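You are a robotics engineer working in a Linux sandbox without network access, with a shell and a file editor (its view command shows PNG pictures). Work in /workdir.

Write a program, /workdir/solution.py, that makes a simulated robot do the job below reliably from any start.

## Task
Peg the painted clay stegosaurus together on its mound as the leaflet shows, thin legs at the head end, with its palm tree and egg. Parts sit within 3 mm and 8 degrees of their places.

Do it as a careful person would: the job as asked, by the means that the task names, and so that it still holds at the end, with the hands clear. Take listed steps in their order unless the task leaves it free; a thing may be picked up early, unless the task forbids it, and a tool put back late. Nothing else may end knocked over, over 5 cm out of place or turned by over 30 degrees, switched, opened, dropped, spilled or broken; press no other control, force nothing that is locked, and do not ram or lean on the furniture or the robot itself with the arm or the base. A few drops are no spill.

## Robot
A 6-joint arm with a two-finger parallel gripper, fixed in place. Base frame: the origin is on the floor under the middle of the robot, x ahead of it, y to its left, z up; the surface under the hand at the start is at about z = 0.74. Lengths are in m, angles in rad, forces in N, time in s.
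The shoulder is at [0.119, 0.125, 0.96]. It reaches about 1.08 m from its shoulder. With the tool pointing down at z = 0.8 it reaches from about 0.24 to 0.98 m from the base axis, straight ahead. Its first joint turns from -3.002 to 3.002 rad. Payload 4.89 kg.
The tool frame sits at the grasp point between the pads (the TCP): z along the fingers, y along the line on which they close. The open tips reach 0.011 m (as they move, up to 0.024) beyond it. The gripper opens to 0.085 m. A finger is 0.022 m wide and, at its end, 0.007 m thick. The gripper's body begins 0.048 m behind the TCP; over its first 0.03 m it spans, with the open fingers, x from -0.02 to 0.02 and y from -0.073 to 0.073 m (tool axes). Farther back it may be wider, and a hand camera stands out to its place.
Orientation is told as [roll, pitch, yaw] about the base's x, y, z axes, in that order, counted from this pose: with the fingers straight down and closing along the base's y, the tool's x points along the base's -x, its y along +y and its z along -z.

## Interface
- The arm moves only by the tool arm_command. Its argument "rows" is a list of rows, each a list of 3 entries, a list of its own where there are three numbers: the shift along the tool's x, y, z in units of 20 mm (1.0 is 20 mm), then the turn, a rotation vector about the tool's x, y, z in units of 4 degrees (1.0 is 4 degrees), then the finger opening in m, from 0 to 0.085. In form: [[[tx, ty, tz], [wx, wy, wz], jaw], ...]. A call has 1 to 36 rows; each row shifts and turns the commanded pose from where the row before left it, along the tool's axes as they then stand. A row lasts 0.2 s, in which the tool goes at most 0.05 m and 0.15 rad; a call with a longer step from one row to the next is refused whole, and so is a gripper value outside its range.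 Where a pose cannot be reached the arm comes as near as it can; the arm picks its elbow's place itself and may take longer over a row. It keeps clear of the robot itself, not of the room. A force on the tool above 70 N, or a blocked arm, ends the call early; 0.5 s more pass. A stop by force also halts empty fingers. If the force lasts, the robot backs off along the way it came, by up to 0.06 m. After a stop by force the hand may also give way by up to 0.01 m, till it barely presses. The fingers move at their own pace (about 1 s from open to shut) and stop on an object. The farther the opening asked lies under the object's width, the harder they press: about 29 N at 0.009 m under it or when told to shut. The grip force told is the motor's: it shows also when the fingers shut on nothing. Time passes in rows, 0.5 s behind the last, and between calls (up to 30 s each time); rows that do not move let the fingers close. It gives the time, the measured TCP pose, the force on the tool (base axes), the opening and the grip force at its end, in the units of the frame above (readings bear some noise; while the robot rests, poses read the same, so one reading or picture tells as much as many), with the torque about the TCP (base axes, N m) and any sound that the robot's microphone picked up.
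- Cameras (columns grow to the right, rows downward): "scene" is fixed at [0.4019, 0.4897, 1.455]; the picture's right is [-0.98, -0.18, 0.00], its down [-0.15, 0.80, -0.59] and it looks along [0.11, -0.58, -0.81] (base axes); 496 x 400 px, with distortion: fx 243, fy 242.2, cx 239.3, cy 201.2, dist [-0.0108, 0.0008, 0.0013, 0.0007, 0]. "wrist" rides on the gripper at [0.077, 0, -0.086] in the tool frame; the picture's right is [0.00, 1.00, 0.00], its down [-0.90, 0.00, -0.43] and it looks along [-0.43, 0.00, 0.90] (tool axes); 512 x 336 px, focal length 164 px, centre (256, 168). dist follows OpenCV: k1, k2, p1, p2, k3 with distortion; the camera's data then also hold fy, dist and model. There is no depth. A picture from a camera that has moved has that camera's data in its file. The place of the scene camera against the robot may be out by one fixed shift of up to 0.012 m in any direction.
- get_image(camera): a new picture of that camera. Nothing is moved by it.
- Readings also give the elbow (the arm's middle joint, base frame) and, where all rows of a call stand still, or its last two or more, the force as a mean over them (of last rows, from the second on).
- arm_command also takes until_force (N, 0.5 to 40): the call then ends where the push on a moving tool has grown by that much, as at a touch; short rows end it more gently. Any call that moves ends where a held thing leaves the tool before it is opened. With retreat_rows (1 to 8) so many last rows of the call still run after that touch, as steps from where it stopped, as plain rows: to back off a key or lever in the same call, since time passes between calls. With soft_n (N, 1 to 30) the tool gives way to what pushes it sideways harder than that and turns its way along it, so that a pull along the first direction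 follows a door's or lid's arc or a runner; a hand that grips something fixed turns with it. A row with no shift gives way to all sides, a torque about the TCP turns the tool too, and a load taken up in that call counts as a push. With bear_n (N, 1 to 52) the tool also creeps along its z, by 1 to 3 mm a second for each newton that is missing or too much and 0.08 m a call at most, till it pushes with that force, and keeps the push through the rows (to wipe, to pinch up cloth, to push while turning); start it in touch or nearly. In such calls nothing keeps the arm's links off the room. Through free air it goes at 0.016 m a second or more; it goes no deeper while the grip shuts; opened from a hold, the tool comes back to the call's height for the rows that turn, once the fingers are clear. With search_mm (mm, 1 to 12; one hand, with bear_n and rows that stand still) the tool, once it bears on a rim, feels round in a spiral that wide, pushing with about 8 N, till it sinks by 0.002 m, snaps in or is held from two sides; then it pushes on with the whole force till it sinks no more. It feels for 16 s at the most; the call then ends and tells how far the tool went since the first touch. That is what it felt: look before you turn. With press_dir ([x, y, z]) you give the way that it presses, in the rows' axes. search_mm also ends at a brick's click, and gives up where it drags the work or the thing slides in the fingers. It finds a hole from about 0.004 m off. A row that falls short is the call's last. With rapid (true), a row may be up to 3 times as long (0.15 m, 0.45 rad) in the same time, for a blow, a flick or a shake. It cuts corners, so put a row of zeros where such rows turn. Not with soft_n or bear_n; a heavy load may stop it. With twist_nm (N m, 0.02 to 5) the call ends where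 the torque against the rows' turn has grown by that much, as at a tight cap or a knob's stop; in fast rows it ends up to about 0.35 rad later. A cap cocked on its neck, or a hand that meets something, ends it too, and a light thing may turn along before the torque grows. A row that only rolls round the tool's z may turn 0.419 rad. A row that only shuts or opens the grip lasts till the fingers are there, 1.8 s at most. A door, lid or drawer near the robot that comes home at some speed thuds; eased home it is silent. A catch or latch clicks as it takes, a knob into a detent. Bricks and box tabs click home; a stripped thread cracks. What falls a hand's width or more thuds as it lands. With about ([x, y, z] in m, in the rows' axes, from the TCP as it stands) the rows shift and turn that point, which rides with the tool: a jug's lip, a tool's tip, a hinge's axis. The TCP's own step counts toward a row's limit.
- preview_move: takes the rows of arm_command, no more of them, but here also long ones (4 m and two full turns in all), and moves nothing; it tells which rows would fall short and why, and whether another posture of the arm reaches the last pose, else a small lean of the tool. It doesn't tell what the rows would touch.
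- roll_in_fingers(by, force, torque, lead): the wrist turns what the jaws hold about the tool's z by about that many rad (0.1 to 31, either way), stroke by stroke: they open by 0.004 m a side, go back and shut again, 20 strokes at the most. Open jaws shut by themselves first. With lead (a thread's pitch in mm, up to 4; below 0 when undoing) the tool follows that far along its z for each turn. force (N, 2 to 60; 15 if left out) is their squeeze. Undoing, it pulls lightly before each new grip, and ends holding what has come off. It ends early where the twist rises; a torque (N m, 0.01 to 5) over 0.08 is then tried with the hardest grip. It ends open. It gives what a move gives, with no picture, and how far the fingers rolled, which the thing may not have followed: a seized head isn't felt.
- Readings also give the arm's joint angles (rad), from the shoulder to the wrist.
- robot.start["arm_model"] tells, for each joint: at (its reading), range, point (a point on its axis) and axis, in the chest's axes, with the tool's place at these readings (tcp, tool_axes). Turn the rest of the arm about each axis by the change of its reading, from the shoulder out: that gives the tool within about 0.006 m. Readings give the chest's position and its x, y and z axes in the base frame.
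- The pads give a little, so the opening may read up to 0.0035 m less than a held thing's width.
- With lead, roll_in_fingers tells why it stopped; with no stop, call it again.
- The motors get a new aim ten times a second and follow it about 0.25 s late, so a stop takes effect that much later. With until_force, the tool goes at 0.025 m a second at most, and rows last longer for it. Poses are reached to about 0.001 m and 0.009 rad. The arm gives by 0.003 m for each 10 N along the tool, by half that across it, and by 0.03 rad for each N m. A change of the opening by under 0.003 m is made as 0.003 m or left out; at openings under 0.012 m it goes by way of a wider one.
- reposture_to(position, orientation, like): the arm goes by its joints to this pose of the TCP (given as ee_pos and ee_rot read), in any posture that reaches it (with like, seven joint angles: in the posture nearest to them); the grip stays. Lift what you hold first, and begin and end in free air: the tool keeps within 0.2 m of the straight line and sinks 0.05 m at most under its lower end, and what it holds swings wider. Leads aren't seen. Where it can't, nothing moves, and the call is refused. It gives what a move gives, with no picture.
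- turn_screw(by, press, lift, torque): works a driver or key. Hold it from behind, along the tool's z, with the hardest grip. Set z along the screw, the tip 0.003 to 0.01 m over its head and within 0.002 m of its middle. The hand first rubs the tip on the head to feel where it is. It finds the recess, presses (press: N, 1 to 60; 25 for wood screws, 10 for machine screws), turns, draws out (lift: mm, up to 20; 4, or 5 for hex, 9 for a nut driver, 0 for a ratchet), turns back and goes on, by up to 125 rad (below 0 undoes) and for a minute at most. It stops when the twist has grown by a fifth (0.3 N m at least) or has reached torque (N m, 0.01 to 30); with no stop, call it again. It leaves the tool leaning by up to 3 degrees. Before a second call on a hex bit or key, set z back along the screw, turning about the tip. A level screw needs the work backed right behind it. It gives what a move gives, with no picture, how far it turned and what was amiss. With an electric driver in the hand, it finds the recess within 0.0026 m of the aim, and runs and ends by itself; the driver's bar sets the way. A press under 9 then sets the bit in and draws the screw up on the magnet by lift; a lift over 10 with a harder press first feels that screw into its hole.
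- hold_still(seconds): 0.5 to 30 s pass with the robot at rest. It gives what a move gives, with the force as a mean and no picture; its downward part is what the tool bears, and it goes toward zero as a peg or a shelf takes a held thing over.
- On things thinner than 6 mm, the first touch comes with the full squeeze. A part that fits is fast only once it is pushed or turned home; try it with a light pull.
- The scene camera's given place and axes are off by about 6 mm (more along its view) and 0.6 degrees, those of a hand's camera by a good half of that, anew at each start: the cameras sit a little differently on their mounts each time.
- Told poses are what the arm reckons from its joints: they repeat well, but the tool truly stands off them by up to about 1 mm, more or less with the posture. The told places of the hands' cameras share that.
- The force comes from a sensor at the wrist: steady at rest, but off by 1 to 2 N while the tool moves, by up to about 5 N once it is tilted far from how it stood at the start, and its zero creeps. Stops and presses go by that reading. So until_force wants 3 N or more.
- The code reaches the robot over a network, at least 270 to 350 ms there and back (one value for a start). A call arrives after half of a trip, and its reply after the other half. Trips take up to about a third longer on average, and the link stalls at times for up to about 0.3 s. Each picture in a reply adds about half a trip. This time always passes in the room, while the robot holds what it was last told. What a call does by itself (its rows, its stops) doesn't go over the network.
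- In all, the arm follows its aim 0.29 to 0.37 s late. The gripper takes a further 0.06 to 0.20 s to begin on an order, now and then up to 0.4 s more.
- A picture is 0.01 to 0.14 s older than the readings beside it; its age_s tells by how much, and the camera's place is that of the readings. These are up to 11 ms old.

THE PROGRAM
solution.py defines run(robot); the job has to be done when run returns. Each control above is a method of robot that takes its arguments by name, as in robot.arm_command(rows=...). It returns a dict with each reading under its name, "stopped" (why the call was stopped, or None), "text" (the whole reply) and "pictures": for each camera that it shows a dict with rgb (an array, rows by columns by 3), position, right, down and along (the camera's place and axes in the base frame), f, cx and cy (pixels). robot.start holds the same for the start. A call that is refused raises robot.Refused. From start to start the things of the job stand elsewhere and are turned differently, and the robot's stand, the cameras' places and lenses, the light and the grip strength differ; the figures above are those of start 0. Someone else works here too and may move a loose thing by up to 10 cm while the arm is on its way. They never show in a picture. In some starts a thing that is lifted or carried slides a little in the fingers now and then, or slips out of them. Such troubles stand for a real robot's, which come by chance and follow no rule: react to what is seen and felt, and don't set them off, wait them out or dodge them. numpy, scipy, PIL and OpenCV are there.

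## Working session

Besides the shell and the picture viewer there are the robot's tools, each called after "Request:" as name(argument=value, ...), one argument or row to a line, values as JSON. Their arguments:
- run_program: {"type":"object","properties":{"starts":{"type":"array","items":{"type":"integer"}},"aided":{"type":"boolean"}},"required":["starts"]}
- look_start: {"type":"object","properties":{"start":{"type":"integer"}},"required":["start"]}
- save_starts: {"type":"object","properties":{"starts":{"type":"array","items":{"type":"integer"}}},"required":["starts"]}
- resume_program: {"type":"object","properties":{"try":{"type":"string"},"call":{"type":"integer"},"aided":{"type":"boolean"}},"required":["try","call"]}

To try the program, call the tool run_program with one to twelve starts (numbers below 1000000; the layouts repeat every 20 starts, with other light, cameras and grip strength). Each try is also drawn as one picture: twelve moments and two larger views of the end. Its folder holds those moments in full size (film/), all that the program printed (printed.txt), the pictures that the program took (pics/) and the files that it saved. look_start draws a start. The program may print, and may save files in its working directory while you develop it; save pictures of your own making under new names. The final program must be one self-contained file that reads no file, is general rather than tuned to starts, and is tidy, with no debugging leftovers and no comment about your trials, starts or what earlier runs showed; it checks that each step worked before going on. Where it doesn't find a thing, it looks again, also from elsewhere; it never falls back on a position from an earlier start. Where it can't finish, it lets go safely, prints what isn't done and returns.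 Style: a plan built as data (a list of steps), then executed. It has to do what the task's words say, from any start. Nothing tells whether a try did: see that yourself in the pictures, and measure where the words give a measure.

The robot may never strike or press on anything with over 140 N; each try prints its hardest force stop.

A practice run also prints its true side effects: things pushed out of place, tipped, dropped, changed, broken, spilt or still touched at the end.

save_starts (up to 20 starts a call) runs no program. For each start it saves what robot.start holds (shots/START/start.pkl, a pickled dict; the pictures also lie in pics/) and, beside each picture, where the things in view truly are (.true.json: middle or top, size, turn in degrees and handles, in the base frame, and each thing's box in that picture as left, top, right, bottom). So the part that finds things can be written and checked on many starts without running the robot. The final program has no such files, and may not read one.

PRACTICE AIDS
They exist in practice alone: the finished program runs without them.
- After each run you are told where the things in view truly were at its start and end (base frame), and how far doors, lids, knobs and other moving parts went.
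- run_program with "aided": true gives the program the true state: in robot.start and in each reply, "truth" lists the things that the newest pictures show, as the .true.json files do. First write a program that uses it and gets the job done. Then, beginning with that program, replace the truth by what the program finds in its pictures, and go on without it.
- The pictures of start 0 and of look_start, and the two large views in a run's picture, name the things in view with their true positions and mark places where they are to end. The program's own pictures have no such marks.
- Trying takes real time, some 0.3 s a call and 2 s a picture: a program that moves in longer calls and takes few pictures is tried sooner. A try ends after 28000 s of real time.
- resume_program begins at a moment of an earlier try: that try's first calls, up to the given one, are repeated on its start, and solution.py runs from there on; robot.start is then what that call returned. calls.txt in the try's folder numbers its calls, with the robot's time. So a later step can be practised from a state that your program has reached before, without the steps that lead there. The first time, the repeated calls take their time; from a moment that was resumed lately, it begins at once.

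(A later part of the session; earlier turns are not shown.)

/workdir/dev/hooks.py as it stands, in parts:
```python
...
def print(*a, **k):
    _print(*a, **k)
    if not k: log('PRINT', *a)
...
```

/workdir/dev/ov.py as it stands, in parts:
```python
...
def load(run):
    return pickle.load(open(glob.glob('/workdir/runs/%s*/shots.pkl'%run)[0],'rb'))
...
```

View /workdir/v/a.png

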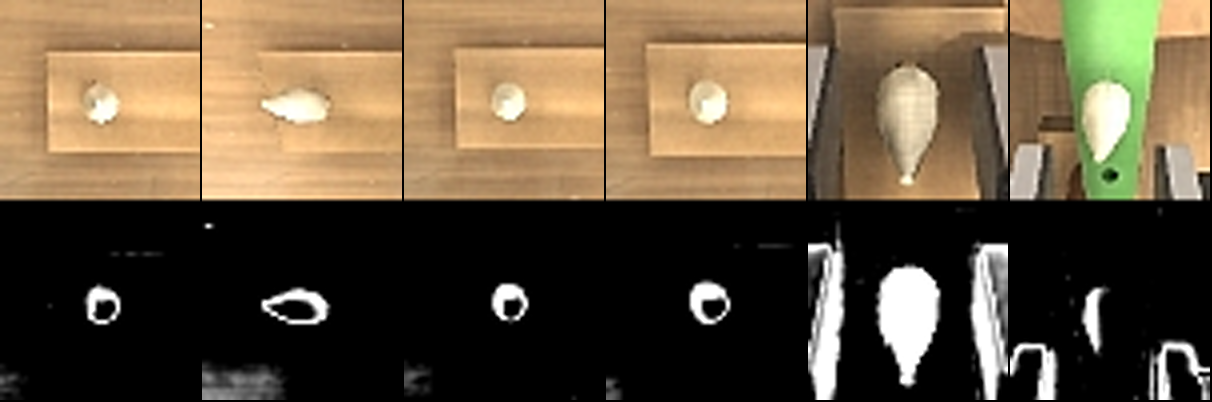

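```bash
cd /workdir/dev && cat > fin.py <<'E'
import pickle,glob,sys,numpy as np
# last known truth of placed things per run
for f in sorted(sum([glob.glob('/workdir/runs/%s*/shots.pkl'%a) for a in sys.argv[1:]],[])):
    S=pickle.load(open(f,'rb')); last=None
    for s in S:
        if s['truth'] and len([t for t in s['truth'] if 'spike' in t['name'] and t['centre'][2]>.81])>0 and s['step'] in('palm crown','palm trunk','egg'): last=s['truth']
    if not last: print(f); continue
    g=lambda k:sorted([t for t in last if k in t['name'] and t['centre'][2]>.8],key=lambda t:-t['centre'][1])
    fm=lambda t:'%d,%d,%d t%d'%(*[round(c*1e3) for c in t['centre']],t['tilt'])
    print(f.split('/')[-2][4:],'B',[fm(t)+' y%s'%t['yaw'] for t in g('body')],'T',[fm(t)+' y%s'%t['yaw'] for t in g('dinosaur tail')],'S',[fm(t) for t in g('spike')],'P',[t['tilt'] for t in g('plate')])
E
python fin.py 010 011 012; python - <<'E'
import pickle
S=pickle.load(open('/workdir/runs/012_start13/shots.pkl','rb'))
for t in S[-1]['truth']: print(t)
E
```

```text
start1 B ['739,121,834 t0 y-90.0'] T ['738,9,819 t3 y-90.0'] S ['738,-3,832 t5', '739,-31,830 t8'] P [0, 0, 0, 0]
start22 B ['738,121,834 t0 y-90.0'] T ['739,11,819 t2 y-89.0'] S ['739,-1,832 t5', '740,-29,831 t5'] P [0, 0, 0, 0, 0]
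start2 B ['738,120,834 t0 y-90.0'] T ['737,10,820 t2 y-91.0'] S ['737,-2,832 t5', '738,-30,831 t8'] P [0, 0, 0, 0, 0]
/workdir/runs/011_start3/shots.pkl
start4 B ['739,121,834 t0 y-89.0'] T ['740,11,820 t2 y-89.0'] S ['741,-1,832 t6', '741,-29,831 t7'] P [0, 0, 0, 0, 0]
start5 B ['739,121,834 t0 y-90.0'] T ['739,11,820 t2 y-90.0'] S ['739,-1,832 t6', '739,-29,831 t7'] P [0, 0, 0, 0, 0]
start6 B ['739,119,834 t0 y-90.0'] T ['740,9,820 t2 y-89.0'] S ['739,-2,832 t5', '739,-31,831 t7'] P [0, 0, 0, 0, 0]
start7 B ['737,120,834 t0 y-90.0'] T ['736,10,819 t2 y-91.0'] S ['735,-1,832 t5', '734,-30,831 t7'] P [0, 0, 0, 0, 0]
start8 B ['737,121,834 t0 y-90.0'] T ['737,11,820 t2 y-90.0'] S ['737,-1,832 t5', '736,-29,831 t6'] P [0, 0, 0, 0, 0]
start9 B ['738,121,834 t0 y-90.0'] T ['738,11,819 t2 y-90.0'] S ['737,-1,832 t5', '738,-29,831 t7'] P [0, 0, 0, 0, 0]
start10 B ['737,121,834 t0 y-91.0'] T ['736,11,820 t2 y-91.0'] S ['736,0,832 t5', '734,-29,831 t7'] P [0, 0, 0, 0, 0]
start11 B ['738,120,834 t0 y-90.0'] T ['739,10,820 t2 y-90.0'] S ['738,-2,832 t4', '739,-30,831 t7'] P [0, 0, 0, 0, 0]
start12 B ['738,121,834 t0 y-90.0'] T ['736,11,819 t2 y-91.0'] S ['736,-1,832 t4', '735,-30,831 t7'] P [0, 0, 0, 0, 0]
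start13 B ['738,121,834 t0 y-90.0'] T ['737,11,819 t2 y-91.0'] S ['736,-1,832 t6'] P [0, 0, 0, 0, 0]
start14 B ['739,121,834 t0 y-89.0'] T ['742,11,819 t2 y-88.0'] S ['742,-1,832 t6', '743,-29,831 t7'] P [0, 0, 0, 0, 0]
start15 B ['738,120,834 t0 y-90.0'] T ['737,10,819 t2 y-91.0'] S ['736,-1,832 t4', '736,-30,831 t6'] P [0, 0, 0, 0, 0]
/workdir/runs/012_start16/shots.pkl
start17 B ['739,121,834 t0 y-90.0'] T ['738,11,819 t2 y-90.0'] S ['738,-1,832 t5', '739,-29,831 t7'] P [0, 0, 0, 0, 0]
start18 B ['739,121,834 t0 y-90.0'] T ['740,11,819 t2 y-89.0'] S ['740,0,832 t5', '741,-28,831 t5'] P [0, 0, 0, 0, 0]
/workdir/runs/012_start19/shots.pkl
start21 B ['738,121,834 t0 y-89.0'] T ['739,11,820 t2 y-89.0'] S ['740,-1,832 t5', '740,-29,831 t7'] P [0, 0, 0, 0, 0]
start41 B ['738,121,834 t0 y-90.0'] T ['739,11,819 t2 y-90.0'] S ['740,-1,832 t4', '740,-29,831 t3'] P [0, 0, 0, 0, 0]
{'name': 'thin green leg', 'centre': [0.723, 0.151, 0.788], 'size': [0.02, 0.02, 0.056], 'yaw': -90.0, 'tilt': 0, 'foot_top_z': [0.76, 0.816]}
{'name': 'thin green leg', 'centre': [0.754, 0.151, 0.788], 'size': [0.02, 0.02, 0.056], 'yaw': -90.0, 'tilt': 0, 'foot_top_z': [0.76, 0.816]}
{'name': 'thick green leg', 'centre': [0.754, 0.091, 0.788], 'size': [0.026, 0.026, 0.056], 'yaw': -90.0, 'tilt': 0, 'foot_top_z': [0.76, 0.816]}
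{'name': 'thick green leg', 'centre': [0.722, 0.091, 0.788], 'size': [0.026, 0.026, 0.056], 'yaw': -90.0, 'tilt': 0, 'foot_top_z': [0.76, 0.816]}
{'name': 'green dinosaur body', 'centre': [0.738, 0.121, 0.834], 'size': [0.144, 0.057, 0.056], 'yaw': -90.0, 'tilt': 0, 'foot_top_z': [0.806, 0.862]}
{'name': 'green dinosaur head', 'centre': [0.738, 0.217, 0.821], 'size': [0.082, 0.029, 0.026], 'yaw': -91.0, 'tilt': 2, 'foot_top_z': [0.806, 0.835]}
{'name': 'green dinosaur tail', 'centre': [0.737, 0.011, 0.819], 'size': [0.111, 0.028, 0.025], 'yaw': -91.0, 'tilt': 2, 'foot_top_z': [0.805, 0.834]}
{'name': 'yellow back plate', 'centre': [0.737, 0.174, 0.86], 'size': [0.02, 0.007, 0.035], 'yaw': -91.0, 'tilt': 0, 'foot_top_z': [0.842, 0.877]}
{'name': 'orange back plate', 'centre': [0.738, 0.095, 0.869], 'size': [0.023, 0.007, 0.04], 'yaw': -90.0, 'tilt': 0, 'foot_top_z': [0.849, 0.889]}
{'name': 'red back plate', 'centre': [0.737, 0.122, 0.875], 'size': [0.026, 0.007, 0.047], 'yaw': -90.0, 'tilt': 0, 'foot_top_z': [0.851, 0.898]}
{'name': 'orange back plate', 'centre': [0.737, 0.148, 0.869], 'size': [0.023, 0.007, 0.04], 'yaw': -90.0, 'tilt': 0, 'foot_top_z': [0.849, 0.889]}
{'name': 'yellow back plate', 'centre': [0.738, 0.069, 0.86], 'size': [0.02, 0.007, 0.035], 'yaw': -90.0, 'tilt': 0, 'foot_top_z': [0.842, 0.877]}
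{'name': 'cream tail spike', 'centre': [0.643, -0.185, 0.774], 'size': [0.012, 0.012, 0.043], 'yaw': -90.0, 'tilt': 0, 'foot_top_z': [0.753, 0.796]}
{'name': 'cream tail spike', 'centre': [0.736, -0.001, 0.832], 'size': [0.012, 0.012, 0.043], 'yaw': -90.0, 'tilt': 6, 'foot_top_z': [0.81, 0.854]}
{'name': 'brown palm trunk', 'centre': [0.781, 0.038, 0.82], 'size': [0.018, 0.018, 0.121], 'yaw': -91.0, 'tilt': 0, 'foot_top_z': [0.76, 0.881]}
{'name': 'green palm crown', 'centre': [0.781, 0.038, 0.885], 'size': [0.054, 0.054, 0.026], 'yaw': -90.0, 'tilt': 0, 'foot_top_z': [0.872, 0.898]}
```

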